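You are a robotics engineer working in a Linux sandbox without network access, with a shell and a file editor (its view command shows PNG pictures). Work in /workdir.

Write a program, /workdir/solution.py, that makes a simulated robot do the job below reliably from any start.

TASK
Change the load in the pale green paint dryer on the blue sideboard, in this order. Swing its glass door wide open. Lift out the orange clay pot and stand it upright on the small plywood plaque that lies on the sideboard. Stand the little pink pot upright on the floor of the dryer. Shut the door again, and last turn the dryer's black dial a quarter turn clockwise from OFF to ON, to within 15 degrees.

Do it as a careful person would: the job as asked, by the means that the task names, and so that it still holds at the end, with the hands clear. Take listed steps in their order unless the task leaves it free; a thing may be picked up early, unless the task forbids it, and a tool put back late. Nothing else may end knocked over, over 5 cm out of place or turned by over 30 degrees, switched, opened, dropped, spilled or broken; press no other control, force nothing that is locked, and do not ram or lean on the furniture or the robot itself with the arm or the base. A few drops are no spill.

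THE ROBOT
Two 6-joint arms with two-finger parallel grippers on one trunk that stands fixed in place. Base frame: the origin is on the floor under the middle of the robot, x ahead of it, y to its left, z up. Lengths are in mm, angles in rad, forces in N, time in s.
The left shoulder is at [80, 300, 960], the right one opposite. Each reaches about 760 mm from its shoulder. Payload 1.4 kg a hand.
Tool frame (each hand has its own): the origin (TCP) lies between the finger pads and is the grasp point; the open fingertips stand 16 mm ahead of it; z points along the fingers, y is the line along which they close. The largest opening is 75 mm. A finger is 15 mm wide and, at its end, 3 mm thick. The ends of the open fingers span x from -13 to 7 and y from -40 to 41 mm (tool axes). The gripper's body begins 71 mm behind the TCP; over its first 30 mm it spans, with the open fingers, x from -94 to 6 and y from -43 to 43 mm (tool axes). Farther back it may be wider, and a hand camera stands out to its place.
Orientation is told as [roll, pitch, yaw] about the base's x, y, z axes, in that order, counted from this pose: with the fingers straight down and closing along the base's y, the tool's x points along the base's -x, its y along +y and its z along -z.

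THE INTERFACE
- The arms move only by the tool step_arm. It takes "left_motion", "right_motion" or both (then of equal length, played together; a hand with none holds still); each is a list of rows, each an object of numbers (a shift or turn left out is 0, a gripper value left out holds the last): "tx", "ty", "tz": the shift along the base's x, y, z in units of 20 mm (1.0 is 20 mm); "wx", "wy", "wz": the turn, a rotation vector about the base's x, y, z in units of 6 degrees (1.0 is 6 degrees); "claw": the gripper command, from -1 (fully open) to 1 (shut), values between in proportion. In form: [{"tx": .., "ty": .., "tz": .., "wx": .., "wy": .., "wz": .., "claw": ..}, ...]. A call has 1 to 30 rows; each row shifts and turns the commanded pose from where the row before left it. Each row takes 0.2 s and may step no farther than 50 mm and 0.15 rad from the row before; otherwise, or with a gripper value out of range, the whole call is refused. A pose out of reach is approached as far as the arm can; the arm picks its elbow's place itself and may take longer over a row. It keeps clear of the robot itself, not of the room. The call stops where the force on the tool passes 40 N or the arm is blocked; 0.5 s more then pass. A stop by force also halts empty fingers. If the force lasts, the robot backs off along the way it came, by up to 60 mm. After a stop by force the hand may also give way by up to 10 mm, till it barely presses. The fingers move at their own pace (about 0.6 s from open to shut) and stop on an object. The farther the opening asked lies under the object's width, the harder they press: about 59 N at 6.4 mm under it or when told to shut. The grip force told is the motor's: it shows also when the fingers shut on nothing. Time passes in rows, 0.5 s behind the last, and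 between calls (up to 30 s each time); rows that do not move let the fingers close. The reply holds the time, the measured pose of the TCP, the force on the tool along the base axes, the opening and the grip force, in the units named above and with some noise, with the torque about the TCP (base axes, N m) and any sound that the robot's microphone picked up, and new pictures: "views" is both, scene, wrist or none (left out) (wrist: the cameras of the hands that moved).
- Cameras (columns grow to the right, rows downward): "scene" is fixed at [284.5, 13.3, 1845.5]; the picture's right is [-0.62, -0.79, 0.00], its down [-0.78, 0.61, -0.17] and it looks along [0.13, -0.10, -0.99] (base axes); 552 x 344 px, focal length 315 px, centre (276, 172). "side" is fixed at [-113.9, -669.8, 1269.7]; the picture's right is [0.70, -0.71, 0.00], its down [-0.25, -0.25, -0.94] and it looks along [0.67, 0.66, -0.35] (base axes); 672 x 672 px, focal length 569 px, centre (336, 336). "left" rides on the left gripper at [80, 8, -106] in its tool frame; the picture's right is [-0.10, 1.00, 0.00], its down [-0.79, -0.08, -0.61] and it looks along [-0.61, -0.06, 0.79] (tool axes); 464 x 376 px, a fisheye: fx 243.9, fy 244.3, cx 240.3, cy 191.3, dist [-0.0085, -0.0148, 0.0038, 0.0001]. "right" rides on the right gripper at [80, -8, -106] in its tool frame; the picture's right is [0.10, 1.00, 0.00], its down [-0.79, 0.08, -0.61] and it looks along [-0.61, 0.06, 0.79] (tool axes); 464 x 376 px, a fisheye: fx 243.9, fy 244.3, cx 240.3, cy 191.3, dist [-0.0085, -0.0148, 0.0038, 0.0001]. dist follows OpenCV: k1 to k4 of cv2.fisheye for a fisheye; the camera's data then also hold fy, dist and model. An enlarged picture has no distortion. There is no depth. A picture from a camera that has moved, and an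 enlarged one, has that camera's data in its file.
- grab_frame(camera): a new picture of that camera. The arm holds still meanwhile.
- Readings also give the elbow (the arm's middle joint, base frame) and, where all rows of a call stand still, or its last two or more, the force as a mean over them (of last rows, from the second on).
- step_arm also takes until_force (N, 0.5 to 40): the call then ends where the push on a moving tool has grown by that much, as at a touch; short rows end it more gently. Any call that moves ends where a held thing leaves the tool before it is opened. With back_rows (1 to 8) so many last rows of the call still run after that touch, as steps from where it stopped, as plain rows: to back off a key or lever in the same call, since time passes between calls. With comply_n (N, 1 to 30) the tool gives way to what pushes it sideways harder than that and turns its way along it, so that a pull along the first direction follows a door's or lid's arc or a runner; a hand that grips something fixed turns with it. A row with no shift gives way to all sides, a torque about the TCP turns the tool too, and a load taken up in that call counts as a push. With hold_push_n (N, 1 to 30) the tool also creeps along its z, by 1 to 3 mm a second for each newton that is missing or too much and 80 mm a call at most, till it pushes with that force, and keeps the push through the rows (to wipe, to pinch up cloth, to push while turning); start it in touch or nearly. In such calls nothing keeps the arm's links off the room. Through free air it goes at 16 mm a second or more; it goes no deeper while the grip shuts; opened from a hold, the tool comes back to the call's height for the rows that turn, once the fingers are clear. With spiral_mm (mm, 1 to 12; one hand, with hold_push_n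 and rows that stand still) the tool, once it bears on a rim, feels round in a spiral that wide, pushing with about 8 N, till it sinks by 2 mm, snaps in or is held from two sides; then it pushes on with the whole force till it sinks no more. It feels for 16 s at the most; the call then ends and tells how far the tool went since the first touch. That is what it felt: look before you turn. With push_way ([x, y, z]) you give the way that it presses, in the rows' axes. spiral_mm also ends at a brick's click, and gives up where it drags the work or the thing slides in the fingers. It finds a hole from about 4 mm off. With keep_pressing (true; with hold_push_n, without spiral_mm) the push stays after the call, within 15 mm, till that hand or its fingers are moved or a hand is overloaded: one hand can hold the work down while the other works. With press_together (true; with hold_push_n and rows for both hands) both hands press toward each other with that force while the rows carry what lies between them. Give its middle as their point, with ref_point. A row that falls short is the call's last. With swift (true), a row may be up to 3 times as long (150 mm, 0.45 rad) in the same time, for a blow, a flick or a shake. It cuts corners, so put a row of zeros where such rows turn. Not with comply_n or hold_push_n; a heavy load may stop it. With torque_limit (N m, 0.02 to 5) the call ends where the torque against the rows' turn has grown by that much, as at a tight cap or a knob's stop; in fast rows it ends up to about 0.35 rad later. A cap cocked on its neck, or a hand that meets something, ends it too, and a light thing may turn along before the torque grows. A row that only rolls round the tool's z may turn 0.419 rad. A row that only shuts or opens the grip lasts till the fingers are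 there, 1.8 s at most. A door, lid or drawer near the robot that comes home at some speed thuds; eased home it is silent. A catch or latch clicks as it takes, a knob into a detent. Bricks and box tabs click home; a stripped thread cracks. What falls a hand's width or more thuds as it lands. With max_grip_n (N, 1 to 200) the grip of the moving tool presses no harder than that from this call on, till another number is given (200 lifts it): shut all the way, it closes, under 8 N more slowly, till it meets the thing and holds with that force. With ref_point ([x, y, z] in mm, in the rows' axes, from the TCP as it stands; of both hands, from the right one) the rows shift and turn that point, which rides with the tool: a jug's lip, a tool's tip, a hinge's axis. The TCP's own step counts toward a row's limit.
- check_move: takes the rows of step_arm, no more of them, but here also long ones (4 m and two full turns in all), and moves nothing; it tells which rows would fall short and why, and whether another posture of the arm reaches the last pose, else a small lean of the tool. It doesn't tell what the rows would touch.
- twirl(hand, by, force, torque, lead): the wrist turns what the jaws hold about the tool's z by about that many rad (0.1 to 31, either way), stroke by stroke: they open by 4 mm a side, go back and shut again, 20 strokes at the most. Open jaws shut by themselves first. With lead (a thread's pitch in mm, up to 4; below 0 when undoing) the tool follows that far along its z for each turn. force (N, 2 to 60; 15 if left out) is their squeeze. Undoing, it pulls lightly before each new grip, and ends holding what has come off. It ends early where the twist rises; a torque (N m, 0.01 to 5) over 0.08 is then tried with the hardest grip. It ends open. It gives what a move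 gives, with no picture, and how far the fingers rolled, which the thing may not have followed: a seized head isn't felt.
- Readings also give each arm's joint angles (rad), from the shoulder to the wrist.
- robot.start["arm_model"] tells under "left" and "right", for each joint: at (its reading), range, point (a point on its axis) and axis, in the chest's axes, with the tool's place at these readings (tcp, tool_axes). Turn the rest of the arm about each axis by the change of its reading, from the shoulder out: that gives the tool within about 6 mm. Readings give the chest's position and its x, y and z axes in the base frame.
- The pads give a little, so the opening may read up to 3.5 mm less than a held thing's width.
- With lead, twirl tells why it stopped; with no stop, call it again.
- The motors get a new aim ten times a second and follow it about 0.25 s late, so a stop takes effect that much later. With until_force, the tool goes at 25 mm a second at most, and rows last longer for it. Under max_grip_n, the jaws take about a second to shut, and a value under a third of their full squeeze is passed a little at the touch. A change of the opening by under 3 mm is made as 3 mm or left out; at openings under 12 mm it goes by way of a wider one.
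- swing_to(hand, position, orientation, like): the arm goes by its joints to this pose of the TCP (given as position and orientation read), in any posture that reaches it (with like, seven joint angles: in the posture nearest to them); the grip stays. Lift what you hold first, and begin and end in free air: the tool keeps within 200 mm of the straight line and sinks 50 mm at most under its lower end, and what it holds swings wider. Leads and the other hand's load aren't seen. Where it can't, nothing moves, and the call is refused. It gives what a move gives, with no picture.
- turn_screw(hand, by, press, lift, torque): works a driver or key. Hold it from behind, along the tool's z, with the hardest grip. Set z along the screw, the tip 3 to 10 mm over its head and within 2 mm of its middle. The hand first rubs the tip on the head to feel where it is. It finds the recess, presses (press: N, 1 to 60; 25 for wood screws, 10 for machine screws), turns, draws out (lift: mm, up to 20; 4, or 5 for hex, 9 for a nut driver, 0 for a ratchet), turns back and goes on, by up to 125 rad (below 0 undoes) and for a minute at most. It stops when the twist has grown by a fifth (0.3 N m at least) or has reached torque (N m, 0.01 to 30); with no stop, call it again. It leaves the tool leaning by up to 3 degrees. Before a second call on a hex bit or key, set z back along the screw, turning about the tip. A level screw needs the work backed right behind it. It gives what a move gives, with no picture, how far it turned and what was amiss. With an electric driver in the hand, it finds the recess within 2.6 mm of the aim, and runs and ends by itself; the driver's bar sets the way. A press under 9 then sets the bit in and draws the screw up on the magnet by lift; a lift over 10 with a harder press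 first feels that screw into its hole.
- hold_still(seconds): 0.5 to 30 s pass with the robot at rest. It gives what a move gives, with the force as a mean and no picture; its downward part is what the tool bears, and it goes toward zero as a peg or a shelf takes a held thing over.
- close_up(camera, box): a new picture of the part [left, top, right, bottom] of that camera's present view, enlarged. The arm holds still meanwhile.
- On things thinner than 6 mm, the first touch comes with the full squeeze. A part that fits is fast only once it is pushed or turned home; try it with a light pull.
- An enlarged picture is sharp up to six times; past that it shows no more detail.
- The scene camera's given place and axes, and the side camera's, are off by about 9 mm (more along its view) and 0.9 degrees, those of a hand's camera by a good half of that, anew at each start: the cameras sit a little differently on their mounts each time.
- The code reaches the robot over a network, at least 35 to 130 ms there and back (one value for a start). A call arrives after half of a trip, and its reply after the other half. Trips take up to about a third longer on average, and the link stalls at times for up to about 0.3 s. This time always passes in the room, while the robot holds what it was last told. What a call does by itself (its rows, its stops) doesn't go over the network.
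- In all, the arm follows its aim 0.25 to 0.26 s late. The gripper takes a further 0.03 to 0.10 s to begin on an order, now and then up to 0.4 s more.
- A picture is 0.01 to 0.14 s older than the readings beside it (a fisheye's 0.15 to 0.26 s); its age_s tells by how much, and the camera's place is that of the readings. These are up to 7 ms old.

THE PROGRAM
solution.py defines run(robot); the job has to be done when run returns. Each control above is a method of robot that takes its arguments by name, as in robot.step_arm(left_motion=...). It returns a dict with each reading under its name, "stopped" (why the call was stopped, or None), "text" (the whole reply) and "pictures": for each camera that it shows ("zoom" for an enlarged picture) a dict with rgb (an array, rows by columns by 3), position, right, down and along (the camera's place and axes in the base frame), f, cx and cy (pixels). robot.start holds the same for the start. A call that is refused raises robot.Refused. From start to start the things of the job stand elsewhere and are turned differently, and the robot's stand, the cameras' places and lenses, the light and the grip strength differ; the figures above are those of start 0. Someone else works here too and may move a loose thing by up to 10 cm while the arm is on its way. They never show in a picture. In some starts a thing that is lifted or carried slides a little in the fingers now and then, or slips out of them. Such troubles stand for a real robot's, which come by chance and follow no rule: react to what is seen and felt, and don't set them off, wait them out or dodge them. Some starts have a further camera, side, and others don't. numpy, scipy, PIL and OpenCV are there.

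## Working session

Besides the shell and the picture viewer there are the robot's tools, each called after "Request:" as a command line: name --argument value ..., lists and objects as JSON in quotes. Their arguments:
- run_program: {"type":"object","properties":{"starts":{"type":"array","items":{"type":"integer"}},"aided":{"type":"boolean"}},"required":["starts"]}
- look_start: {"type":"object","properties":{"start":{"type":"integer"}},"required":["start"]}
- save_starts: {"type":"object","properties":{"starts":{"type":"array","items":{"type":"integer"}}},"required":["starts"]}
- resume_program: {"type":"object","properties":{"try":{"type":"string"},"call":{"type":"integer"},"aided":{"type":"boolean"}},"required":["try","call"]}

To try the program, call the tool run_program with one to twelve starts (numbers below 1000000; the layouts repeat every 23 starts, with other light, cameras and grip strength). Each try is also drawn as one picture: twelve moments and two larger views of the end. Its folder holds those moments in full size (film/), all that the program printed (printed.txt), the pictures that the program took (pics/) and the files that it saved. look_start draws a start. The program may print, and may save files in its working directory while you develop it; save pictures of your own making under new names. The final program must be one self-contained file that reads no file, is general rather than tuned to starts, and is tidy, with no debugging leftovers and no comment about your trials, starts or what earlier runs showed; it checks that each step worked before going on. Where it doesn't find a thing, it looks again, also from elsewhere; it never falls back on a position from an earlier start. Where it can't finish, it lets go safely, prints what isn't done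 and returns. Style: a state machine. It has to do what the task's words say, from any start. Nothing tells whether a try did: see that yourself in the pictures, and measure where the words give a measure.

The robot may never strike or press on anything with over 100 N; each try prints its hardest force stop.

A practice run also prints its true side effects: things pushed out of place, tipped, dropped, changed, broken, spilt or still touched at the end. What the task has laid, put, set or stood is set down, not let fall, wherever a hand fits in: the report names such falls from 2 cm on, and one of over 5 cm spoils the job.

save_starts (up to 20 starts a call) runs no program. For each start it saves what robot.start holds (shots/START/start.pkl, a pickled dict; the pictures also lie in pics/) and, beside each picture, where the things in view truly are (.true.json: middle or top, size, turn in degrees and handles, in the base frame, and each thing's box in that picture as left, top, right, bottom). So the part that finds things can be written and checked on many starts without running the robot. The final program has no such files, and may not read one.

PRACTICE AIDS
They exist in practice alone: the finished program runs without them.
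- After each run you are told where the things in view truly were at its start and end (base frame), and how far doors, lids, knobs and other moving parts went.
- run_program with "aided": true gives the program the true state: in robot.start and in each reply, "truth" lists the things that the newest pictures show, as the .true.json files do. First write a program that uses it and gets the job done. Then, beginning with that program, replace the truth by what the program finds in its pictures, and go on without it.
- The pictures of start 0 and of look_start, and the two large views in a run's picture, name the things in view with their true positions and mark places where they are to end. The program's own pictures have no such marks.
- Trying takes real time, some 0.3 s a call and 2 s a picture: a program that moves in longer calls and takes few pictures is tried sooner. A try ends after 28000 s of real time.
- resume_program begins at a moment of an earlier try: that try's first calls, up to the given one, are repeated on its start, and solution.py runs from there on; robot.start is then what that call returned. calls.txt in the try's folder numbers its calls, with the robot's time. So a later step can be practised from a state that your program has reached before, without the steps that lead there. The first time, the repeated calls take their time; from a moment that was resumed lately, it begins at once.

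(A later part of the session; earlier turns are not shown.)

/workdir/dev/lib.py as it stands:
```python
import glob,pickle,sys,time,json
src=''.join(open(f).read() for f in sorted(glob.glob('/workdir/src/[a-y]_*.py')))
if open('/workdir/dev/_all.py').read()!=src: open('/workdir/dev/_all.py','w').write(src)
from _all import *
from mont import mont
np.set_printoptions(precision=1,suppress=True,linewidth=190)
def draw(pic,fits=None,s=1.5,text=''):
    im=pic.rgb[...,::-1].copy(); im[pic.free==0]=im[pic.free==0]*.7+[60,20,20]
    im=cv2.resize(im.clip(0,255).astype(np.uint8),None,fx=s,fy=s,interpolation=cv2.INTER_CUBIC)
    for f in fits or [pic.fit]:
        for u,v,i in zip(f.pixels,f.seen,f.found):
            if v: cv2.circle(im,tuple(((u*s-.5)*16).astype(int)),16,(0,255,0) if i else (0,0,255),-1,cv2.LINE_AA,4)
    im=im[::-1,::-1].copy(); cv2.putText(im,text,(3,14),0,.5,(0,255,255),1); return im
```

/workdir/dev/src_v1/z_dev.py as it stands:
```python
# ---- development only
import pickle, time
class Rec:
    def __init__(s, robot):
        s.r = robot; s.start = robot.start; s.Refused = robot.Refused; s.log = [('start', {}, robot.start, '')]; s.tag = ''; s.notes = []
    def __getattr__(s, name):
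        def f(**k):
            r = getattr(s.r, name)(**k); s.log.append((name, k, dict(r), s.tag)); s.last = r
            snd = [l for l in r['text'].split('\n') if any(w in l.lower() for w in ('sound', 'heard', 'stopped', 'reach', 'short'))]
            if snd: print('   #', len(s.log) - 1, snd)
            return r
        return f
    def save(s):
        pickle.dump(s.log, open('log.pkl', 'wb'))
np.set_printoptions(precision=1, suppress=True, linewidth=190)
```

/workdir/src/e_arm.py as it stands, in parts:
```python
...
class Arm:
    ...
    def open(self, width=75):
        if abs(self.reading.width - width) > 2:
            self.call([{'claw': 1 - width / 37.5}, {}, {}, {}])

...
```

```bash
cd /workdir; python3 -c "
from PIL import Image, ImageDraw
names=['052','055','057','059','062','064','067','069','072','074','076','079']
W,H=464,376
m=Image.new('RGB',(W*4,H*3))
for i,n in enumerate(names):
    im=Image.open(f'runs/024_start107/pics/{n}_right.png').convert('RGB')
    ImageDraw.Draw(im).text((5,5),n,fill=(255,0,0))
    m.paste(im,((i%4)*W,(i//4)*H))
m.save('/tmp/m107.png')
"; cat src/z_dev.py
```

```text
# ---- development only
import pickle, time
np.set_printoptions(precision=1, suppress=True, linewidth=190)
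class Rec:
    def __init__(s, robot):
        s.r = robot; s.start = robot.start; s.Refused = robot.Refused; s.log = [('start', {}, robot.start, '')]; s.notes = []; s.T = {}; s.O = None; s.looks = []; s.last = robot.start
        s.take(robot.start)
        if s.T: s.O = np.array(s.T['dryer dial']['pivot']) + [0, 130, -80]
    def take(s, r): s.T.update({t['name']: t for t in r.get('truth', [])})
    def true(s, name):
        t = s.T.get({'orange pot': 'spare clay pot', 'pink pot': 'painted mini pot', 'plaque': 'spare plaque'}[name])
        if not t: return None
        p = np.r_[np.array(t['centre'][:2]) - s.O[:2], t['foot_top_z'][name == 'plaque'] - 800]
        if name == 'plaque': y = np.radians(t['yaw']); p -= [3 * np.cos(y), 3 * np.sin(y), 0]
        return p
    def note(s, *a, show=False):
        t = ' '.join(str(x) for x in a); s.notes.append(f"[{len(s.log) - 1} {s.last['time_s']:.0f}s] {t}")
        if show: print(s.notes[-1])
    def __getattr__(s, name):
        def f(**k):
            r = getattr(s.r, name)(**k); s.log.append((name, k, dict(r), '')); s.last = r; s.take(r)
            snd = [l for l in r['text'].split('\n') if any(w in l.lower() for w in ('sound', 'heard', 'stopped', 'reach', 'short'))]
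            if snd: s.note('#', snd, show='click' not in str(snd))
            return r
        return f
def run(robot):
    rec = Rec(robot); job = Job(rec)
    def wrap(cls, name, before=None, after=None):
        f = getattr(cls, name)
        def g(self, *a, **k):
            if before: before(self, *a, **k)
            r = f(self, *a, **k)
            if after: after(self, r, *a, **k)
            return r
        setattr(cls, name, g)
    fits = []
    wrap(Matcher, 'fit', after=lambda m, r, *a, **k: fits.append(r))
    for n in ('survey', 'open_door', 'unload', 'load', 'review', 'shut_door', 'switch_on', 'recover', 'withdraw'): wrap(Job, n, lambda j, n=n: rec.note('==', n))
    last = {}
    def looked(j, p, arm, **k):
        for th in (j.clay, j.pink, j.plaque):
            t = rec.true(th.name)
            if t is None: continue
            if th in last and apart(t, last[th]) > 4 and not (last.get('held') is th or arm.pot is th): rec.note('MOVED', th.name, last[th], t, 'hand', arm.pose[:3, 3], show=True)
            last[th] = t
        last['held'] = arm.pot
        f = fits[-1]; rec.looks.append(dict(k=len(rec.log) - 1, side=arm.side, C=j.belief.camera(p), M=j.belief.mount(p), tool=arm.pose, state=j.belief.state.copy(), cover=j.belief.cover.copy(), bodies=j.bodies(), fit=tuple(f), T=dict(rec.T), O=rec.O, held=arm.held if arm.pot else None))
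        rec.note('look', arm.side, f.found.sum(), f.seen.sum(), arm.pose[:3, 3], 'w', arm.reading.width, 'F', arm.reading.force, 'door %.1f' % j.belief.door, rec.T.get('dryer door', {}).get('now'))
    wrap(Job, 'look', after=looked)
    def sighted(j, r, thing, p):
        t = rec.true(thing.name); e = None if t is None or not r else thing.place - t
        rec.note('   sight', thing.name, thing.place if r else None, 'true', t, 'err', e, show=e is not None and np.abs(e).max() > 7)
    wrap(Job, 'sight', after=sighted)
    wrap(Job, 'take', lambda j, arm, pot, p: rec.note('take', arm.side, pot.name, pot.place, f'{p.cost:.0f}/y{heading(p.pose):.0f}/p{np.degrees(np.arcsin(-p.held[2,2])):.0f}/h{inverse(p.held)[2,3]:.0f}/r{np.degrees(np.arcsin(p.held[1,2])):.0f}/a{p.approach[1][1]}/s{-inverse(p.held)[0,3]:.0f}', show=True))
    def inspected(j, p, arm):
        P = arm.pose @ arm.held; t = rec.true(arm.pot.name)
        if last.get('origin') is arm.origin and (np.linalg.norm(gap(last['h'], arm.held)[:3]) > 4 or t is not None and np.linalg.norm(t - P[:3, 3]) > 6): rec.note('SLID', arm.pot.name, gap(last['h'], arm.held) * [1, 1, 1, 57, 57, 57], 'err', t is not None and P[:3, 3] - t, show=True)
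        last['origin'], last['h'] = arm.origin, arm.held
        rec.note('   held', arm.held[:3, 3], 'at', P[:3, 3], 'lean', np.degrees(P[:2, 2]), 'true', t, rec.T.get('spare clay pot' if arm.pot is j.clay else 'painted mini pot', {}).get('tilt'))
    wrap(Job, 'inspect', after=inspected)
    wrap(Job, 'let_go', lambda j, arm: rec.note('let_go', (arm.pose @ arm.held)[:3, 3], arm.reading.force))
    wrap(Belief, 'rediscover', after=lambda b, r, *a: r and rec.note('REDISCOVERED', b.state[:9], show=True))
    wrap(Job, 'peek', lambda j, arm: rec.note('peek'))
    wrap(Belief, 'dial', after=lambda b, r, p: rec.note('dial', r, rec.T.get('dryer dial', {}).get('now')))
    wrap(Arm, 'close', after=lambda a, r, f: rec.note('close', r))
    wrap(Arm, 'learn', lambda a: rec.note('      miss', gap(a.reading.pose, a.chain.forward(a.goal))[:3]))
    wrap(Trouble, '__init__', lambda t, why: rec.note('TROUBLE', why))
    if 'harness' in globals(): harness(job, rec)
    try: job.run()
    finally:
        print('calls', len(rec.log), 'time', rec.last['time_s'])
        pickle.dump(rec.log, open('log.pkl', 'wb')); pickle.dump(rec.looks, open('looks.pkl', 'wb')); open('notes.txt', 'w').write('\n'.join(rec.notes) + '\n')
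```

View /tmp/m107.png

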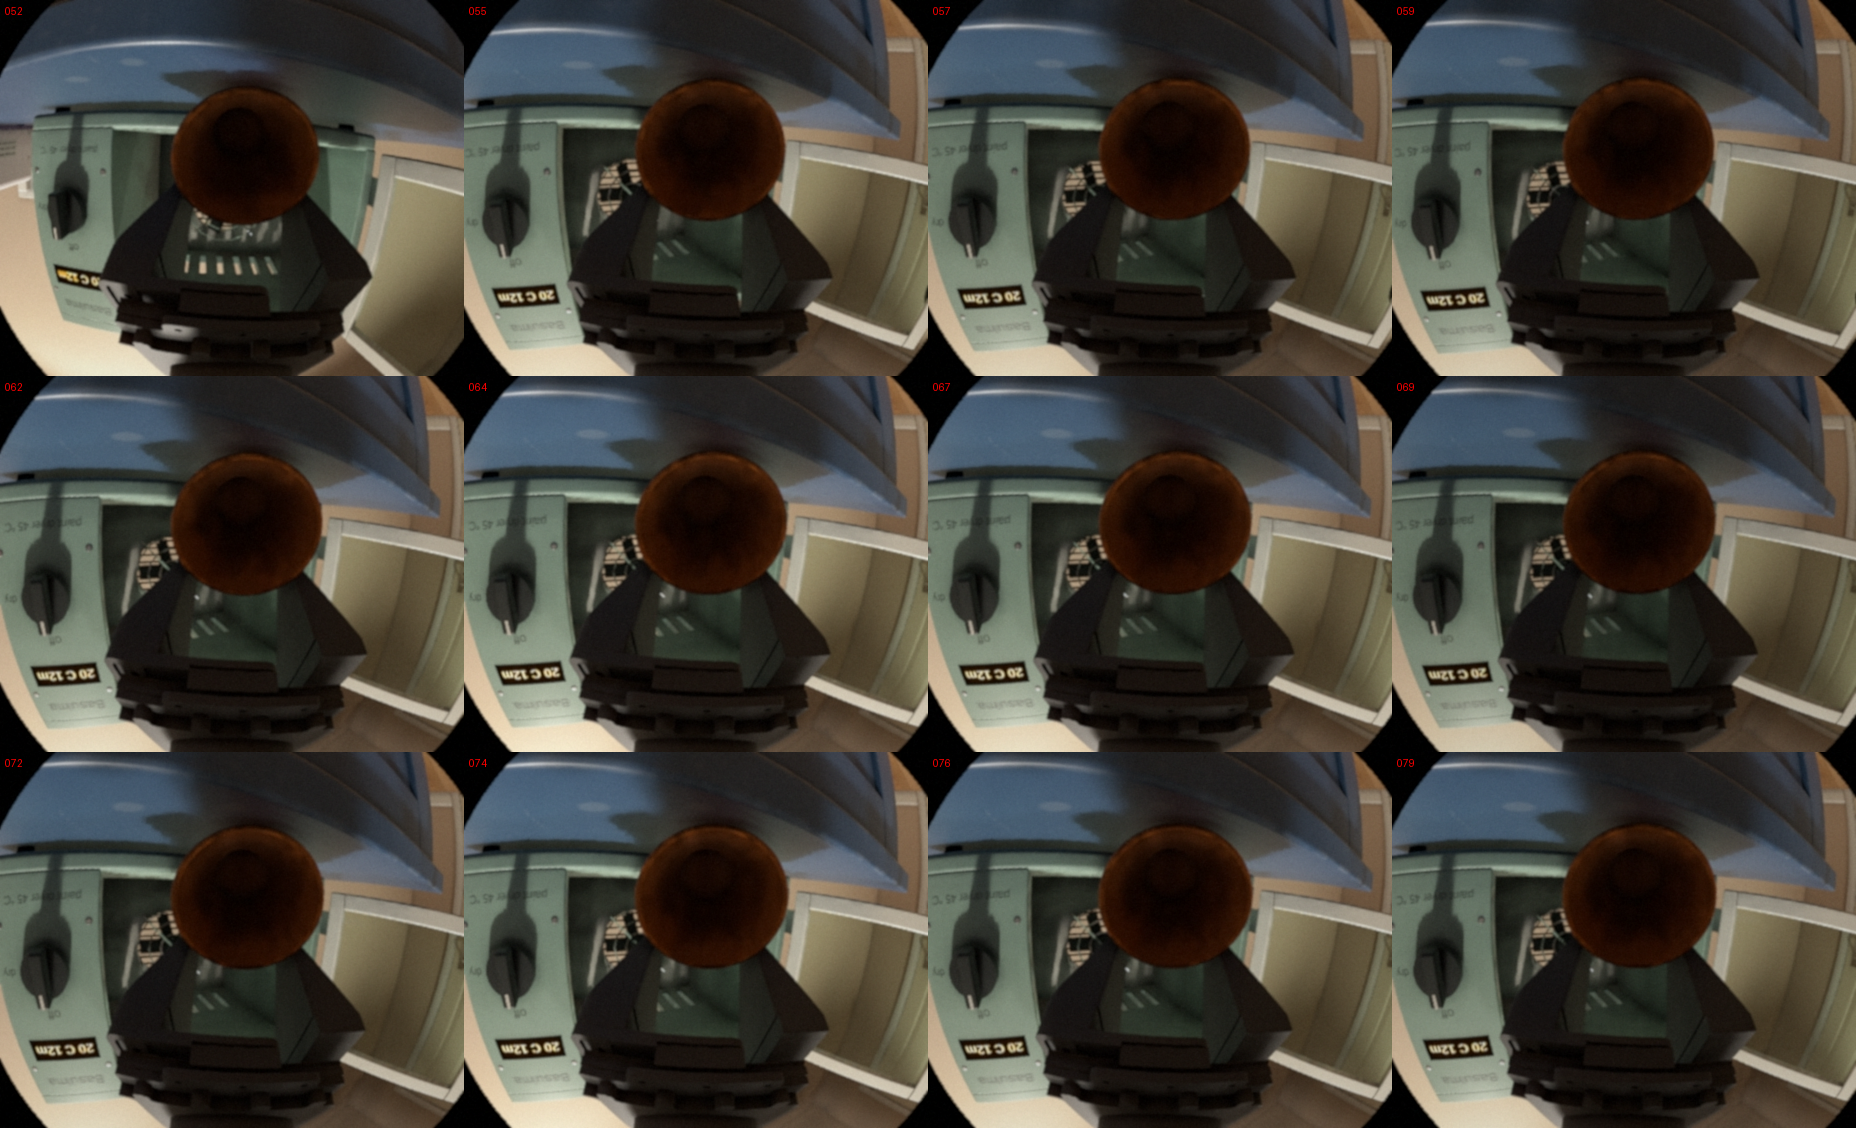

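```bash
cd /workdir; python3 -c "
from PIL import Image, ImageDraw
names=['037','039','048','052','084','093']
W,H=464,376
m=Image.new('RGB',(W*3,H*2))
for i,n in enumerate(names):
    im=Image.open(f'runs/024_start107/pics/{n}_right.png').convert('RGB')
    ImageDraw.Draw(im).text((5,5),n,fill=(255,0,0))
    m.paste(im,((i%3)*W,(i//3)*H))
m.save('/tmp/m107.png')
"; ls runs/024_start107 runs/024_start107/film; cat runs/024_start107/pics/048_right.json; echo; cat runs/024_start107/pics/052_right.json
```

```text
runs/024_start107:
calls.txt
film
film.png
pics
printed.txt
solution.py

runs/024_start107/film:
00_0s.png
01_22s.png
02_46s.png
03_71s.png
04_95s.png
05_112s.png
06_141s.png
07_169s.png
08_213s.png
09_252s.png
10_313s.png
11_353s.png
{"position": [501.8, 87.5, 839.5], "right": [-0.1408, 0.9885, -0.0563], "down": [-0.2198, 0.0242, 0.9752], "along": [0.9653, 0.1497, 0.2138], "f": 243.9, "cx": 240.3, "cy": 191.3, "fy": 244.3, "dist": [-0.0085, -0.0148, 0.0038, 0.0001], "model": "fisheye", "age_s": 0.241}
{"position": [418.9, 89.0, 831.4], "right": [-0.128, 0.9912, -0.0336], "down": [-0.2399, 0.002, 0.9708], "along": [0.9623, 0.1324, 0.2375], "f": 243.9, "cx": 240.3, "cy": 191.3, "fy": 244.3, "dist": [-0.0085, -0.0148, 0.0038, 0.0001], "model": "fisheye", "age_s": 0.213}
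```

View /tmp/m107.png

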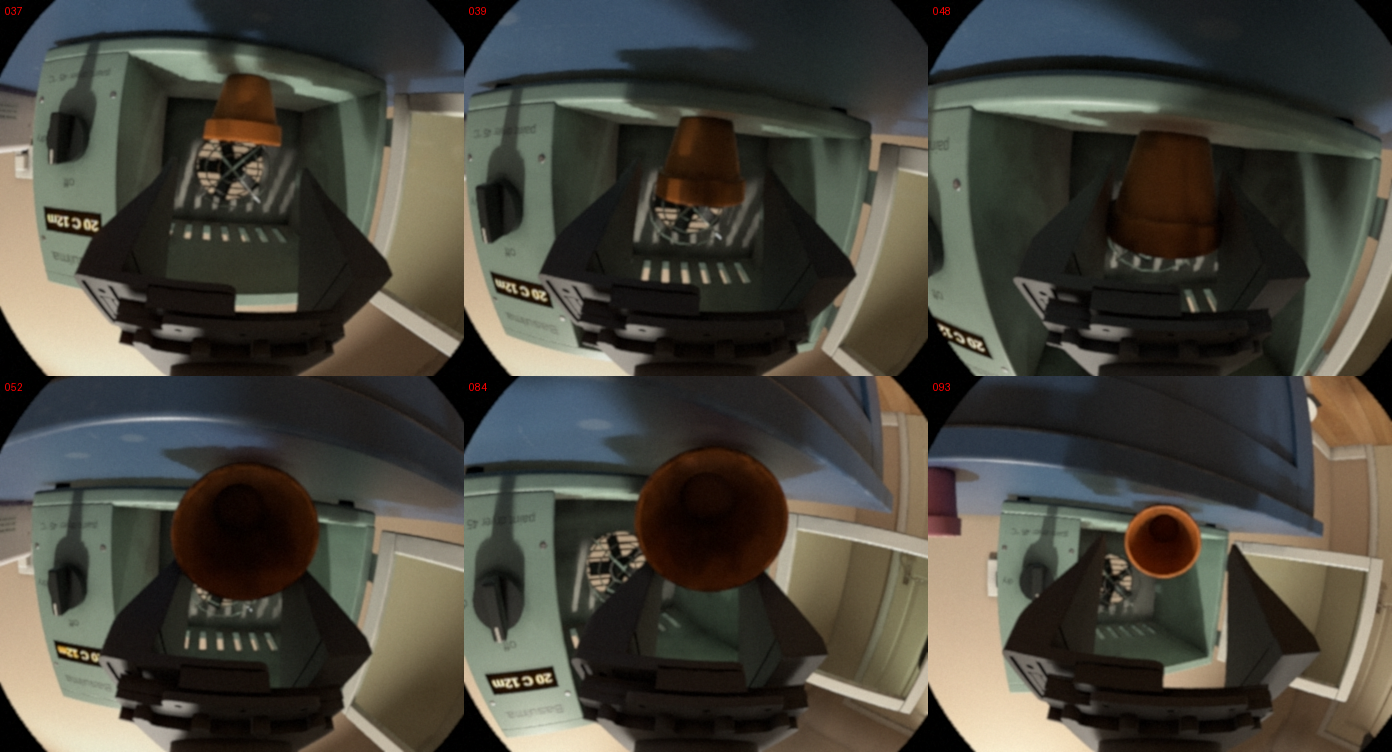

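```bash
cd /workdir; cat dev/mk.sh; dev/mk.sh; tail -3 solution.py | cut -c1-100; cat dev/t25.py; cat dev/deep.py
```

```text
#!/bin/bash
cd /workdir; cat src/[a-y]_*.py > solution.py; [ "$1" = final ] || cat src/z_dev.py >> solution.py; python -c "import solution"
    finally:
        print('calls', len(rec.log), 'time', rec.last['time_s'])
        pickle.dump(rec.log, open('log.pkl', 'wb')); pickle.dump(rec.looks, open('looks.pkl', 'wb'))
from lib import *
d=sys.argv[1]; a,b=int(sys.argv[2]),int(sys.argv[3])
log=pickle.load(open(d+'/log.pkl','rb')); looks={l['k']:l for l in pickle.load(open(d+'/looks.pkl','rb'))}
B=Belief(log[0][2])
def ang(P): return np.array([np.degrees(np.arctan2(P[1,2],P[0,2])), np.degrees(np.arcsin(-P[2,2])), np.degrees(np.arcsin(P[2,1]))])
for k,(name,kw,r,_) in enumerate(log):
    if k in looks: B.state=looks[k]['state']
    if a<=k<=b:
        side='left' if 'left_motion' in kw else 'right'; R=Reading(r,side); P=B.tool(side,R); T={t['name']:t for t in r.get('truth',[])}
        print(k,side[0],len(kw[side+'_motion']),'LOOK' if k in looks else '    ',P[:3,3],ang(P),'w',R.width,'F',R.force,'elb %.2f'%R.joints[2],'site',B.state[:3],'%.1f'%np.degrees(B.state[3]),T.get('dryer door',{}).get('pivot',''),T.get('spare clay pot',{}).get('centre',''), (looks[k]['fit'][3].sum(),looks[k]['fit'][2].sum()) if k in looks else '')

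def harness(j, rec):
    """Development only: put the clay pot somewhere deep in the dryer before the job goes on."""
    rng = np.random.default_rng(int(abs(rec.start['left_position'][0] * 1000 + rec.start['right_position'][1] * 77 + rec.start['left_contact_force'][0] * 1234)))
    real = j.unload
    def unload():
        j.unload = real
        pot = j.clay; j.seek(pot)
        for _ in range(80):
            goal = np.array([rng.uniform(30, 135), rng.uniform(-55, 65), 20.])
            if not 50 < apart(goal, [50, 0, 0]) < 100: continue
            here = pot.place; pot.place = goal
            plans = [(j.room.fetch(a, pot), a) for a in j.arms.values()]; pot.place = here
            g, arm = min(plans, key=lambda plan: plan[0].cost if plan[0] else np.inf)
            if not g: continue
            P0 = frame(pot.place, g.pose[:3, :3]) @ inverse(g.held)
            if -inverse(g.held)[0, 3] > 17 and j.room.clearances(through([backed(P0, *st) for st in Room.DEEP], 8), hand(g.opening), pot).min() > 1.5: break
        g0 = g._replace(pose=frame(pot.place, g.pose[:3, :3]))
        if j.take(arm, pot, g0):
            P = g.pose @ inverse(g.held)
            [arm.reach(shifted(q, Z), 4, 3) for q in through([arm.pose, backed(P, 15), P], 25)]; arm.open(g.opening); pot.lay(goal)
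            j.leave(arm, pot, Room.DEEP)
        rec.note('HARNESS', goal, rec.true(pot.name), show=True)
        pot.lay(np.array([50, 0, 20.]))
        return real
    j.unload = unload
    j.load = lambda: None
```

Request:
run_program --starts '[107]' --aided true

```text
start 107: the program ran to its end; ended at 256 s after 107 calls; force stops 0; side effects: none; picture: runs/025_start107/film.png
truly, at the start (base frame, mm): dryer door middle [582.0, 104.0, 906.0], turned to 0.0 degrees (shut 0.0, open 110.0); spare clay pot middle [640.0, 100.0, 848.0], turned 90.0 degrees; spare plaque middle [557.0, -249.0, 803.0], turned 13.0 degrees; painted mini pot middle [512.0, -110.0, 820.0], turned 34.0 degrees; dryer dial middle [581.0, -30.0, 880.0], turned to 0.0 degrees (shut 0.0, open 90.0)
truly, at the end (base frame, mm): dryer door middle [582.0, 103.0, 906.0], turned to 0.0 degrees (shut 0.0, open 110.0); spare clay pot middle [555.0, -248.0, 834.0], turned 86.0 degrees; spare plaque middle [557.0, -249.0, 803.0], turned 13.0 degrees; painted mini pot middle [628.0, 104.0, 840.0], turned 72.0 degrees; paint dryer top [660.0, 105.0, 820.0], turned 90.0 degrees; dryer dial middle [581.0, -30.0, 880.0], turned to 90.0 degrees (shut 0.0, open 90.0); lamp start key middle [680.0, -380.0, 902.0], slid to -0.0 (shut 0.0, open 3.0); lamp tray middle [677.0, -330.0, 821.0], slid to 0.0 (shut 0.0, open 115.0); UV resin lamp middle [710.0, -330.0, 850.0], turned -90.0 degrees
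truly, parts that move: dryer door turns from 0 (shut) to 110 (open) degrees: 0 at the start, 0 to 104.5 on the way, 0 at the end; dryer dial turns from 0 (shut) to 90 (open) degrees: 0 at the start, 0 to 90 on the way, 90 at the end; dryer fan turns from 0 (shut) to 360 (open) degrees: 0 at the start, 0 to 35686.8 on the way, 35686.8 at the end; lamp start key slides from 0 (shut) to 3 (open) mm: -0 at the start, -0 to -0 on the way, -0 at the end; lamp tray slides from 0 (shut) to 115 (open) mm: 0 at the start, 0 to 0 on the way, 0 at the end; left sideboard door turns from 0 (shut) to 108 (open) degrees: 0 at the start, 0 to 0 on the way, 0 at the end; top sideboard drawer slides from 0 (shut) to 348 (open) mm: 0 at the start, 0 to 0 on the way, 0 at the end; kitchen scale tare button slides from 0 (shut) to 2 (open) mm: -0 at the start, -0 to -0 on the way, -0 at the end
[24 58s] take right orange pot [48.1 -0.1 20.5] 219/y5/p27/h28/r0/a4/s0
[52 116s] take left pink pot [ -75.9 -208.5   -0.6] 174/y-43/p30/h24/r0/a4/s0
The job is done.
calls 108 time 256.1
```

```bash
cd /workdir; cat > solution.py <<'E'
import pickle
def run(robot):
    print(robot.start['text'])
    r = robot.step_arm(right_motion=[{}], views='both')
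    print(r['text'])
    for t in r.get('truth', []):
        if 'pot' in t['name']: print(t)
    pickle.dump((dict(robot.start), dict(r)), open('probe.pkl', 'wb'))
E
```

```text
(no output)
```

Request:
resume_program --try "024_start107" --call 37 --aided true

```text
start 107: the program ran to its end; ended at 90 s after 1 calls; force stops 0; side effects: spare pot tipped; spare pot is still touched; picture: runs/026_start107/film.png
truly, at the start (base frame, mm): dryer door middle [582.0, 104.0, 906.0], turned to 0.0 degrees (shut 0.0, open 110.0); spare clay pot middle [640.0, 100.0, 848.0], turned 90.0 degrees; spare plaque middle [557.0, -249.0, 803.0], turned 13.0 degrees; painted mini pot middle [512.0, -110.0, 820.0], turned 34.0 degrees; dryer dial middle [581.0, -30.0, 880.0], turned to 0.0 degrees (shut 0.0, open 90.0)
truly, at the end (base frame, mm): dryer door middle [480.0, 238.0, 906.0], turned to 103.8 degrees (shut 0.0, open 110.0); spare clay pot middle [557.0, 95.0, 826.0], turned 74.0 degrees; spare plaque middle [557.0, -249.0, 803.0], turned 13.0 degrees; painted mini pot middle [512.0, -110.0, 820.0], turned 34.0 degrees; dryer dial middle [581.0, -30.0, 880.0], turned to 0.0 degrees (shut 0.0, open 90.0); paint dryer middle [675.0, 74.0, 902.0], turned -90.0 degrees; dryer fan middle [753.0, 105.0, 910.0], turned to -0.1 degrees (shut 0.0, open 360.0); paint dryer cord middle [875.0, -74.0, 826.0]; left sideboard door middle [509.0, 43.0, 425.0], turned to 0.0 degrees (shut 0.0, open 108.0); paint dryer plug middle [935.0, -100.0, 940.0], turned -90.0 degrees; lamp tray middle [677.0, -330.0, 821.0], slid to 0.0 (shut 0.0, open 115.0)
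truly, parts that move: dryer door turns from 0 (shut) to 110 (open) degrees: 0 at the start, 0 to 103.8 on the way, 103.8 at the end; dryer dial turns from 0 (shut) to 90 (open) degrees: 0 at the start, 0 to 0 on the way, 0 at the end; dryer fan turns from 0 (shut) to 360 (open) degrees: 0 at the start, -0.1 to 0 on the way, -0.1 at the end; lamp start key slides from 0 (shut) to 3 (open) mm: -0 at the start, -0 to -0 on the way, -0 at the end; lamp tray slides from 0 (shut) to 115 (open) mm: 0 at the start, 0 to 0 on the way, 0 at the end; left sideboard door turns from 0 (shut) to 108 (open) degrees: 0 at the start, 0 to 0 on the way, 0 at the end
time_s: 88.9
left_position: [324.5, 301.5, 1089.4]
left_orientation: [-0.017, -0.993, 0.025]
left_contact_force: [-0.2, 0.1, 1.1]
left_wrist_torque: [-0.01, 0.01, -0.02]
left_grip_width: 74.8
left_grasp_force: 0.0
left_joint angles: [-0.012, -0.686, 0.0, 2.119, 0.716, 1.564, 0.007]
left_elbow: [-87.0, 297.7, 1164.1]
right_position: [547.1, 105.7, 860.0]
right_orientation: [0.134, -1.149, -0.033]
right_contact_force: [-1.4, -1.7, 0.5]
right_wrist_torque: [0.02, 0.04, 0.02]
right_grip_width: 52.8
right_grasp_force: 11.2
right_joint angles: [0.831, 0.946, 0.0, 1.314, -0.155, 2.215, 0.401]
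right_elbow: [218.0, -126.9, 1115.2]
right joints allow a turn about the tool's z of: [1.571, -2.443]
chest position: [0.0, -0.0, 960.0]
chest axes: [[1.0, 0.0, 0.0], [0.0, 1.0, 0.0], [0.0, 0.0, 1.0]]
stopped in row 9 (right hand): the held thing left the tool; the commanded pose is now the measured one
time_s: 89.8
left_position: [324.5, 301.5, 1089.4]
left_orientation: [-0.017, -0.993, 0.025]
left_contact_force: [-0.4, 0.2, -0.6]
left_mean force: [0.13, 0.1, 0.36]
left_wrist_torque: [-0.02, -0.03, 0.01]
left_grip_width: 74.8
left_grasp_force: 0.0
left_joint angles: [-0.012, -0.686, 0.0, 2.119, 0.716, 1.562, 0.007]
left_elbow: [-87.0, 297.7, 1164.1]
right_position: [547.1, 105.7, 860.1]
right_orientation: [0.135, -1.149, -0.035]
right_contact_force: [0.1, 0.0, 0.4]
right_mean force: [-0.13, -0.28, -0.15]
right_wrist_torque: [0.04, 0.01, 0.0]
right_grip_width: 52.7
right_grasp_force: 10.2
right_joint angles: [0.831, 0.946, 0.0, 1.314, -0.155, 2.215, 0.401]
right_elbow: [218.0, -126.9, 1115.2]
right joints allow a turn about the tool's z of: [1.571, -2.443]
chest position: [0.0, -0.0, 960.0]
chest axes: [[1.0, 0.0, 0.0], [0.0, 1.0, 0.0], [0.0, 0.0, 1.0]]
{'name': 'spare clay pot', 'centre': [557.0, 95.0, 826.0], 'size': [66.0, 66.0, 56.0], 'yaw': 74.0, 'tilt': 73, 'foot_top_z': [773.0, 879.0]}
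{'name': 'painted mini pot', 'centre': [512.0, -110.0, 820.0], 'size': [47.0, 47.0, 40.0], 'yaw': 34.0, 'tilt': 0, 'foot_top_z': [800.0, 840.0]}
```

```bash
cd /workdir; dev/mk.sh final; ls runs | cut -c1-3 | uniq -c | tr '\n' ' '; echo; echo "left the tool / slipped:"; grep -l -i "left the tool\|slipped" runs/*/printed.txt; echo SLID; grep -H "SLID" runs/*/printed.txt | cut -c1-170; echo MOVED; grep -H "MOVED" runs/*/printed.txt | cut -c1-170 | tail -30
```

```text
      1 003       1 004       3 005      12 006       1 007       1 008       2 009       3 010       6 011      12 012       1 013      12 014       1 015       1 016       1 017       6 018       6 019       8 020       6 021      12 022      12 023      12 024       1 025       1 026 
left the tool / slipped:
runs/024_start107/printed.txt
runs/026_start107/printed.txt
SLID
runs/014_start11/printed.txt:[44 91s] SLID orange pot [ 1.6  0.4 -5.5 -0.  -0.1 -0. ] err [0.6 1.2 0.3]
runs/014_start22/printed.txt:[42 92s] SLID orange pot [15.6 -0.1  9.4 -0.  -1.4 -0. ] err [1.2 0.8 3. ]
runs/014_start23/printed.txt:[471 853s] SLID orange pot [ 3.7  0.2 11.6  0.  -6.8 -0. ] err [0.1 0.3 8.1]
runs/014_start7/printed.txt:[67 143s] SLID orange pot [0. 0. 0. 0. 0. 0.] err [-2.1  3.5 33.2]
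runs/014_start7/printed.txt:[69 149s] SLID orange pot [0. 0. 0. 0. 0. 0.] err [-1.7  2.5 33.7]
runs/014_start7/printed.txt:[71 154s] SLID orange pot [0. 0. 0. 0. 0. 0.] err [-0.7  2.6 32.2]
runs/014_start7/printed.txt:[73 157s] SLID orange pot [0. 0. 0. 0. 0. 0.] err [-0.6  2.3 32.4]
runs/014_start7/printed.txt:[75 159s] SLID orange pot [0. 0. 0. 0. 0. 0.] err [-0.2  2.7 32.4]
runs/014_start7/printed.txt:[77 162s] SLID orange pot [0. 0. 0. 0. 0. 0.] err [-0.8  2.8 32.5]
runs/014_start7/printed.txt:[79 164s] SLID orange pot [0. 0. 0. 0. 0. 0.] err [-0.7  2.1 32.3]
runs/014_start7/printed.txt:[81 167s] SLID orange pot [0. 0. 0. 0. 0. 0.] err [-1.1  2.9 32. ]
runs/014_start7/printed.txt:[83 170s] SLID orange pot [0. 0. 0. 0. 0. 0.] err [-0.8  2.7 31.8]
runs/014_start7/printed.txt:[85 172s] SLID orange pot [0. 0. 0. 0. 0. 0.] err [-0.6  2.8 31.6]
runs/014_start7/printed.txt:[87 175s] SLID orange pot [0. 0. 0. 0. 0. 0.] err [-0.5  2.7 31.3]
runs/014_start7/printed.txt:[89 177s] SLID orange pot [0. 0. 0. 0. 0. 0.] err [-0.3  3.  31.6]
runs/014_start7/printed.txt:[91 180s] SLID orange pot [0. 0. 0. 0. 0. 0.] err [-0.5  2.3 31.1]
runs/014_start7/printed.txt:[93 182s] SLID orange pot [0. 0. 0. 0. 0. 0.] err [-0.2  2.2 31. ]
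runs/014_start7/printed.txt:[95 185s] SLID orange pot [0. 0. 0. 0. 0. 0.] err [-0.4  2.4 30.9]
runs/014_start7/printed.txt:[97 188s] SLID orange pot [0. 0. 0. 0. 0. 0.] err [-0.3  2.3 31.1]
runs/014_start7/printed.txt:[99 190s] SLID orange pot [0. 0. 0. 0. 0. 0.] err [-0.8  2.4 31.1]
runs/014_start7/printed.txt:[101 193s] SLID orange pot [0. 0. 0. 0. 0. 0.] err [-0.3  2.1 31. ]
runs/014_start7/printed.txt:[103 196s] SLID orange pot [0. 0. 0. 0. 0. 0.] err [-1.1  2.6 31.4]
runs/014_start7/printed.txt:[105 198s] SLID orange pot [0. 0. 0. 0. 0. 0.] err [-0.9  2.3 31.4]
runs/014_start7/printed.txt:[107 201s] SLID orange pot [0. 0. 0. 0. 0. 0.] err [-0.2  2.3 31.1]
runs/014_start7/printed.txt:[109 203s] SLID orange pot [0. 0. 0. 0. 0. 0.] err [-1.2  2.9 31.2]
runs/014_start7/printed.txt:[111 206s] SLID orange pot [0. 0. 0. 0. 0. 0.] err [-0.9  2.2 31.2]
runs/014_start7/printed.txt:[113 209s] SLID orange pot [0. 0. 0. 0. 0. 0.] err [-1.1  2.2 31. ]
runs/014_start7/printed.txt:[115 211s] SLID orange pot [0. 0. 0. 0. 0. 0.] err [-0.3  2.3 31.4]
runs/014_start7/printed.txt:[117 214s] SLID orange pot [0. 0. 0. 0. 0. 0.] err [-0.4  2.8 31.1]
runs/014_start7/printed.txt:[119 216s] SLID orange pot [0. 0. 0. 0. 0. 0.] err [-0.2  1.9 30.9]
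runs/014_start7/printed.txt:[293 540s] SLID orange pot [ 7.2 -0.3  5.9  0.  -2.1 -0. ] err [0.  0.3 1.7]
runs/014_start7/printed.txt:[1185 2112s] SLID orange pot [ 2.5  1.3  6.3  0.  -5.2  0. ] err [0.3 2.  6.8]
runs/018_start0/printed.txt:[43 98s] SLID orange pot [ 1.8 -0.8 -4.9 -0.  -1.5 -0. ] err [0.5 0.1 2.2]
runs/018_start1/printed.txt:[40 94s] SLID orange pot [ 0.3 -0.2 -4.9  0.  -0.6 -0. ] err [-1.6  0.7  2.7]
runs/019_start5/printed.txt:[87 202s] SLID orange pot [ 9.2  0.5  5.4  0.  -4.2  0. ] err [-0.2  1.   2.8]
runs/020_start3/printed.txt:[44 102s] SLID orange pot [-0.5 -0.4 -4.1 -0.  -0.2 -0. ] err [ 3.6  1.3 -0. ]
runs/020_start3/printed.txt:[46 107s] SLID orange pot [ 1.4 -0.  -4.2 -0.  -0.8 -0. ] err [-0.9  1.3  1.7]
runs/020_start3/printed.txt:[56 126s] SLID orange pot [ 0.4  0.5 -0.6  0.   1.8  0. ] err [-5.1  1.2  3.8]
runs/020_start7/printed.txt:[86 206s] SLID orange pot [ 2.1 -0.1 -4.1 -0.   0.5 -0. ] err [-2.6  0.2  0.4]
runs/020_start7/printed.txt:[88 211s] SLID orange pot [-4.3 -0.5 -3.2  0.   0.   0. ] err [-1.5  0.6  0.7]
runs/020_start9/printed.txt:[48 113s] SLID orange pot [ 1.2  0.3 -4.6 -0.  -1.8 -0. ] err [-11.1  -7.1   1.1]
runs/020_start9/printed.txt:[50 117s] SLID orange pot [ 0.3 -0.4 -1.4 -0.  -0.1 -0. ] err [-13.   -5.    0.8]
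runs/020_start9/printed.txt:[52 119s] SLID orange pot [0.5 0.1 0.3 0.  1.2 0. ] err [-13.9  -6.    1.3]
runs/020_start9/printed.txt:[69 160s] SLID orange pot [-0.2 -0.1  0.7 -0.   0.7  0. ] err [-12.5  -5.6   0.6]
runs/020_start9/printed.txt:[71 165s] SLID orange pot [ 0.1 -0.4  0.4 -0.   0.9  0. ] err [-12.8  -5.6   0.3]
runs/020_start9/printed.txt:[73 170s] SLID orange pot [-0.4  0.7 -0.1  0.  -0.8 -0. ] err [-12.9  -5.5   0.8]
runs/020_start9/printed.txt:[75 173s] SLID orange pot [ 0.4 -0.6 -0.4  0.  -0.8 -0. ] err [-13.5  -6.7   2.2]
runs/021_start5/printed.txt:[77 161s] SLID orange pot [ 1.   0.2 10.4  0.  -5.7  0. ] err [5.1 1.2 5.8]
runs/021_start8/printed.txt:[40 89s] SLID orange pot [ 0.2  1.9 11.4  0.  -8.9  0. ] err [ 4.3 -0.4  5.3]
runs/021_start8/printed.txt:[60 138s] SLID orange pot [11.7  0.3  5.4 -0.  -0.9 -0. ] err [-2.9 -0.2  3.5]
runs/022_start26/printed.txt:[41 100s] SLID orange pot [-2.6  0.9  4.4  0.  -2.   0. ] err [4.9 0.4 1.7]
runs/022_start26/printed.txt:[47 110s] SLID orange pot [ 2.5 -0.7 -3.7 -0.   2.3 -0. ] err [-1.7  0.4  1.4]
runs/022_start27/printed.txt:[72 154s] SLID pink pot [ 3.   0.5 -2.7 -0.   1.5 -0. ] err [-3.1  0.5 -2.2]
runs/022_start27/printed.txt:[74 156s] SLID pink pot [-3.  -0.5  2.7  0.  -1.6  0. ] err [ 1.3  0.7 -0.2]
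runs/022_start29/printed.txt:[36 79s] SLID orange pot [ 0.9 -0.5  3.4  0.   1.6 -0. ] err [13.7 -4.4 -7.2]
runs/022_start29/printed.txt:[38 82s] SLID orange pot [0. 0. 0. 0. 0. 0.] err [13.2 -7.4 -5.1]
runs/022_start29/printed.txt:[99 223s] SLID pink pot [ 3.8 -0.9 -3.2  0.   0.6 -0. ] err [-4.2  0.8 -0.8]
runs/022_start29/printed.txt:[101 226s] SLID pink pot [-3.8  0.7  3.2 -0.  -1.4  0. ] err [0.7 0.  0.4]
runs/022_start32/printed.txt:[44 106s] SLID orange pot [-2.6 -0.4  5.1 -0.  -1.3  0. ] err [1.8 1.1 0.4]
runs/022_start33/printed.txt:[39 86s] SLID orange pot [15.5 -3.6  5.1 -0.   4.8  0. ] err [-1.6 -1.4  0.5]
runs/022_start33/printed.txt:[85 191s] SLID pink pot [ 4.  -1.5 -3.   0.   0.6 -0. ] err [-3.1 -2.4 -0.5]
runs/022_start34/printed.txt:[45 98s] SLID orange pot [-2.1 -1.   3.7 -0.  -1.7 -0. ] err [-1.5 -1.   2.4]
runs/022_start34/printed.txt:[50 109s] SLID orange pot [ 1.7 -0.7 -3.9  0.   0.   0. ] err [ 1.5  1.7 -0. ]
runs/022_start36/printed.txt:[34 78s] SLID orange pot [ 3.6  0.8  5.8 -0.  -2.6 -0. ] err [1.5 0.1 0.3]
runs/022_start36/printed.txt:[78 179s] SLID pink pot [ 1.9 -0.7  4.6  0.  -1.2 -0. ] err [0.3 1.1 4.4]
runs/023_start40/printed.txt:[66 148s] SLID pink pot [-2.3  0.5 10.3 -0.  -7.  -0. ] err [6.2 4.4 6.1]
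runs/023_start40/printed.txt:[67 149s] SLID pink pot [-0.7  0.  -0.2 -0.  -2.5 -0. ] err [6.1 4.1 6.7]
runs/023_start42/printed.txt:[43 100s] SLID orange pot [-2.2  1.1  3.5 -0.  -1.8 -0. ] err [ 4.  -0.3  2.4]
runs/023_start42/printed.txt:[45 104s] SLID orange pot [ 2.2 -1.4 -3.4  0.   1.1  0. ] err [-3.2 -1.   4.2]
runs/023_start43/printed.txt:[61 138s] SLID pink pot [-0.9 -0.6  2.5 -0.  -0.9 -0. ] err [ 7.3 -0.6  1.9]
runs/023_start43/printed.txt:[63 142s] SLID pink pot [ 1.1  0.5 -4.  -0.  -0.3 -0. ] err [2.4 0.3 1.5]
runs/023_start44/printed.txt:[40 84s] SLID orange pot [11.  -1.7  3.3  0.   5.3 -0. ] err [0.1 0.8 1.6]
runs/023_start44/printed.txt:[64 139s] SLID orange pot [11.3  0.3  6.3 -0.  -5.7 -0. ] err [-1.  -1.   2.5]
runs/023_start44/printed.txt:[66 145s] SLID orange pot [ 0.7 -0.5  1.3  0.   2.2  0. ] err [-2.  -0.4  5.7]
MOVED
runs/019_start5/printed.txt:[37 85s] MOVED orange pot [50.  0. 20.] [96. 28. 20.] hand [-29.   13.5 106.3]
runs/019_start5/printed.txt:[53 137s] MOVED orange pot [96. 28. 20.] [42. 10. 20.] hand [-95.1   6.   98.3]
runs/019_start6/printed.txt:[37 86s] MOVED orange pot [50.  0. 20.] [118.  -2.  19.] hand [-18.7   3.8  98.6]
runs/019_start6/printed.txt:[59 129s] MOVED orange pot [121.  -2.  19.] [141.  -6.  19.] hand [44.2  5.6 68.5]
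runs/020_start10/printed.txt:[39 89s] MOVED orange pot [50.  0. 20.] [114. -42.  20.] hand [-42.9  13.4  97.3]
runs/020_start10/printed.txt:[55 125s] MOVED orange pot [114. -42.  20.] [38.  3. 20.] hand [-121.9   58.9   96.2]
runs/020_start13/printed.txt:[35 84s] MOVED orange pot [52.  1. 20.] [80. 12. 20.] hand [ 15.4 -22.6  59.2]
runs/020_start2/printed.txt:[37 86s] MOVED orange pot [50.  0. 20.] [112.  57.  20.] hand [-38.8   5.6  98.2]
runs/020_start2/printed.txt:[56 127s] MOVED orange pot [112.  57.  20.] [43. 13. -5.] hand [-116.7  -51.3   83. ]
runs/020_start6/printed.txt:[37 87s] MOVED orange pot [50.  0. 20.] [116.   0.  19.] hand [-42.1  14.4  99.8]
runs/020_start6/printed.txt:[55 125s] MOVED orange pot [116.   0.  19.] [43.  7. 20.] hand [-119.2   19.8  105.1]
runs/020_start7/printed.txt:[42 91s] MOVED orange pot [50.  0. 20.] [92. 25. 20.] hand [-61.6  23.7  81.1]
runs/020_start7/printed.txt:[58 143s] MOVED orange pot [92. 25. 20.] [46. 11. 20.] hand [-115.3   -6.6   80.3]
runs/020_start7/printed.txt:[60 147s] MOVED orange pot [46. 11. 20.] [ 87. -37.  20.] hand [-33.7   8.9 101.1]
runs/020_start7/printed.txt:[73 175s] MOVED orange pot [ 87. -37.  20.] [41.  3. 20.] hand [-111.    60.5   78.6]
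runs/020_start9/printed.txt:[31 76s] MOVED orange pot [50.  0. 20.] [62.  6. 20.] hand [-20.9 -46.8  56.7]
runs/021_start0/printed.txt:[44 95s] MOVED orange pot [50.  0. 20.] [113.  45.  20.] hand [-43.7  21.1 100. ]
runs/021_start0/printed.txt:[54 129s] MOVED orange pot [113.  45.  20.] [ 82. -47.  20.] hand [36.4 30.3 62.4]
runs/021_start0/printed.txt:[81 172s] MOVED orange pot [ 82. -47.  20.] [41.  2. 20.] hand [-108.    67.2  107.4]
runs/021_start13/printed.txt:[39 92s] MOVED orange pot [50.  0. 20.] [111.  19.  20.] hand [-48.7  16.3  92.8]
runs/021_start13/printed.txt:[59 130s] MOVED orange pot [111.  19.  20.] [41.  8. 20.] hand [-118.1    2.1   96.1]
runs/021_start2/printed.txt:[39 86s] MOVED orange pot [50.  0. 20.] [105. -26.  20.] hand [-51.5   0.9  94.2]
runs/021_start2/printed.txt:[60 123s] MOVED orange pot [105. -26.  20.] [37.  3. 20.] hand [-121.6   18.8   90.4]
runs/021_start5/printed.txt:[39 88s] MOVED orange pot [50.  0. 20.] [103. -32.  20.] hand [-51.4  15.4  91. ]
runs/021_start5/printed.txt:[61 128s] MOVED orange pot [103. -32.  20.] [38.  4. 20.] hand [-115.9   40.5   97. ]
runs/021_start9/printed.txt:[43 94s] MOVED orange pot [50.  0. 20.] [113.  35.  20.] hand [-40.7  19.  100.6]
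runs/021_start9/printed.txt:[68 153s] MOVED orange pot [113.  35.  20.] [42.  7. 20.] hand [-118.9  -28.9  101.2]
runs/022_start31/printed.txt:[44 113s] MOVED orange pot [-55. -20.   0.] [-53.  66.   0.] hand [-127.4  -61.4   80.4]
runs/022_start35/printed.txt:[53 125s] MOVED pink pot [ -64. -198.    0.] [ -60. -261.    0.] hand [-133.7 -220.8   81.1]
runs/023_start37/printed.txt:[71 166s] MOVED pink pot [ -67. -339.    0.] [   0. -287.    0.] hand [-141.  -338.6   83.1]
```

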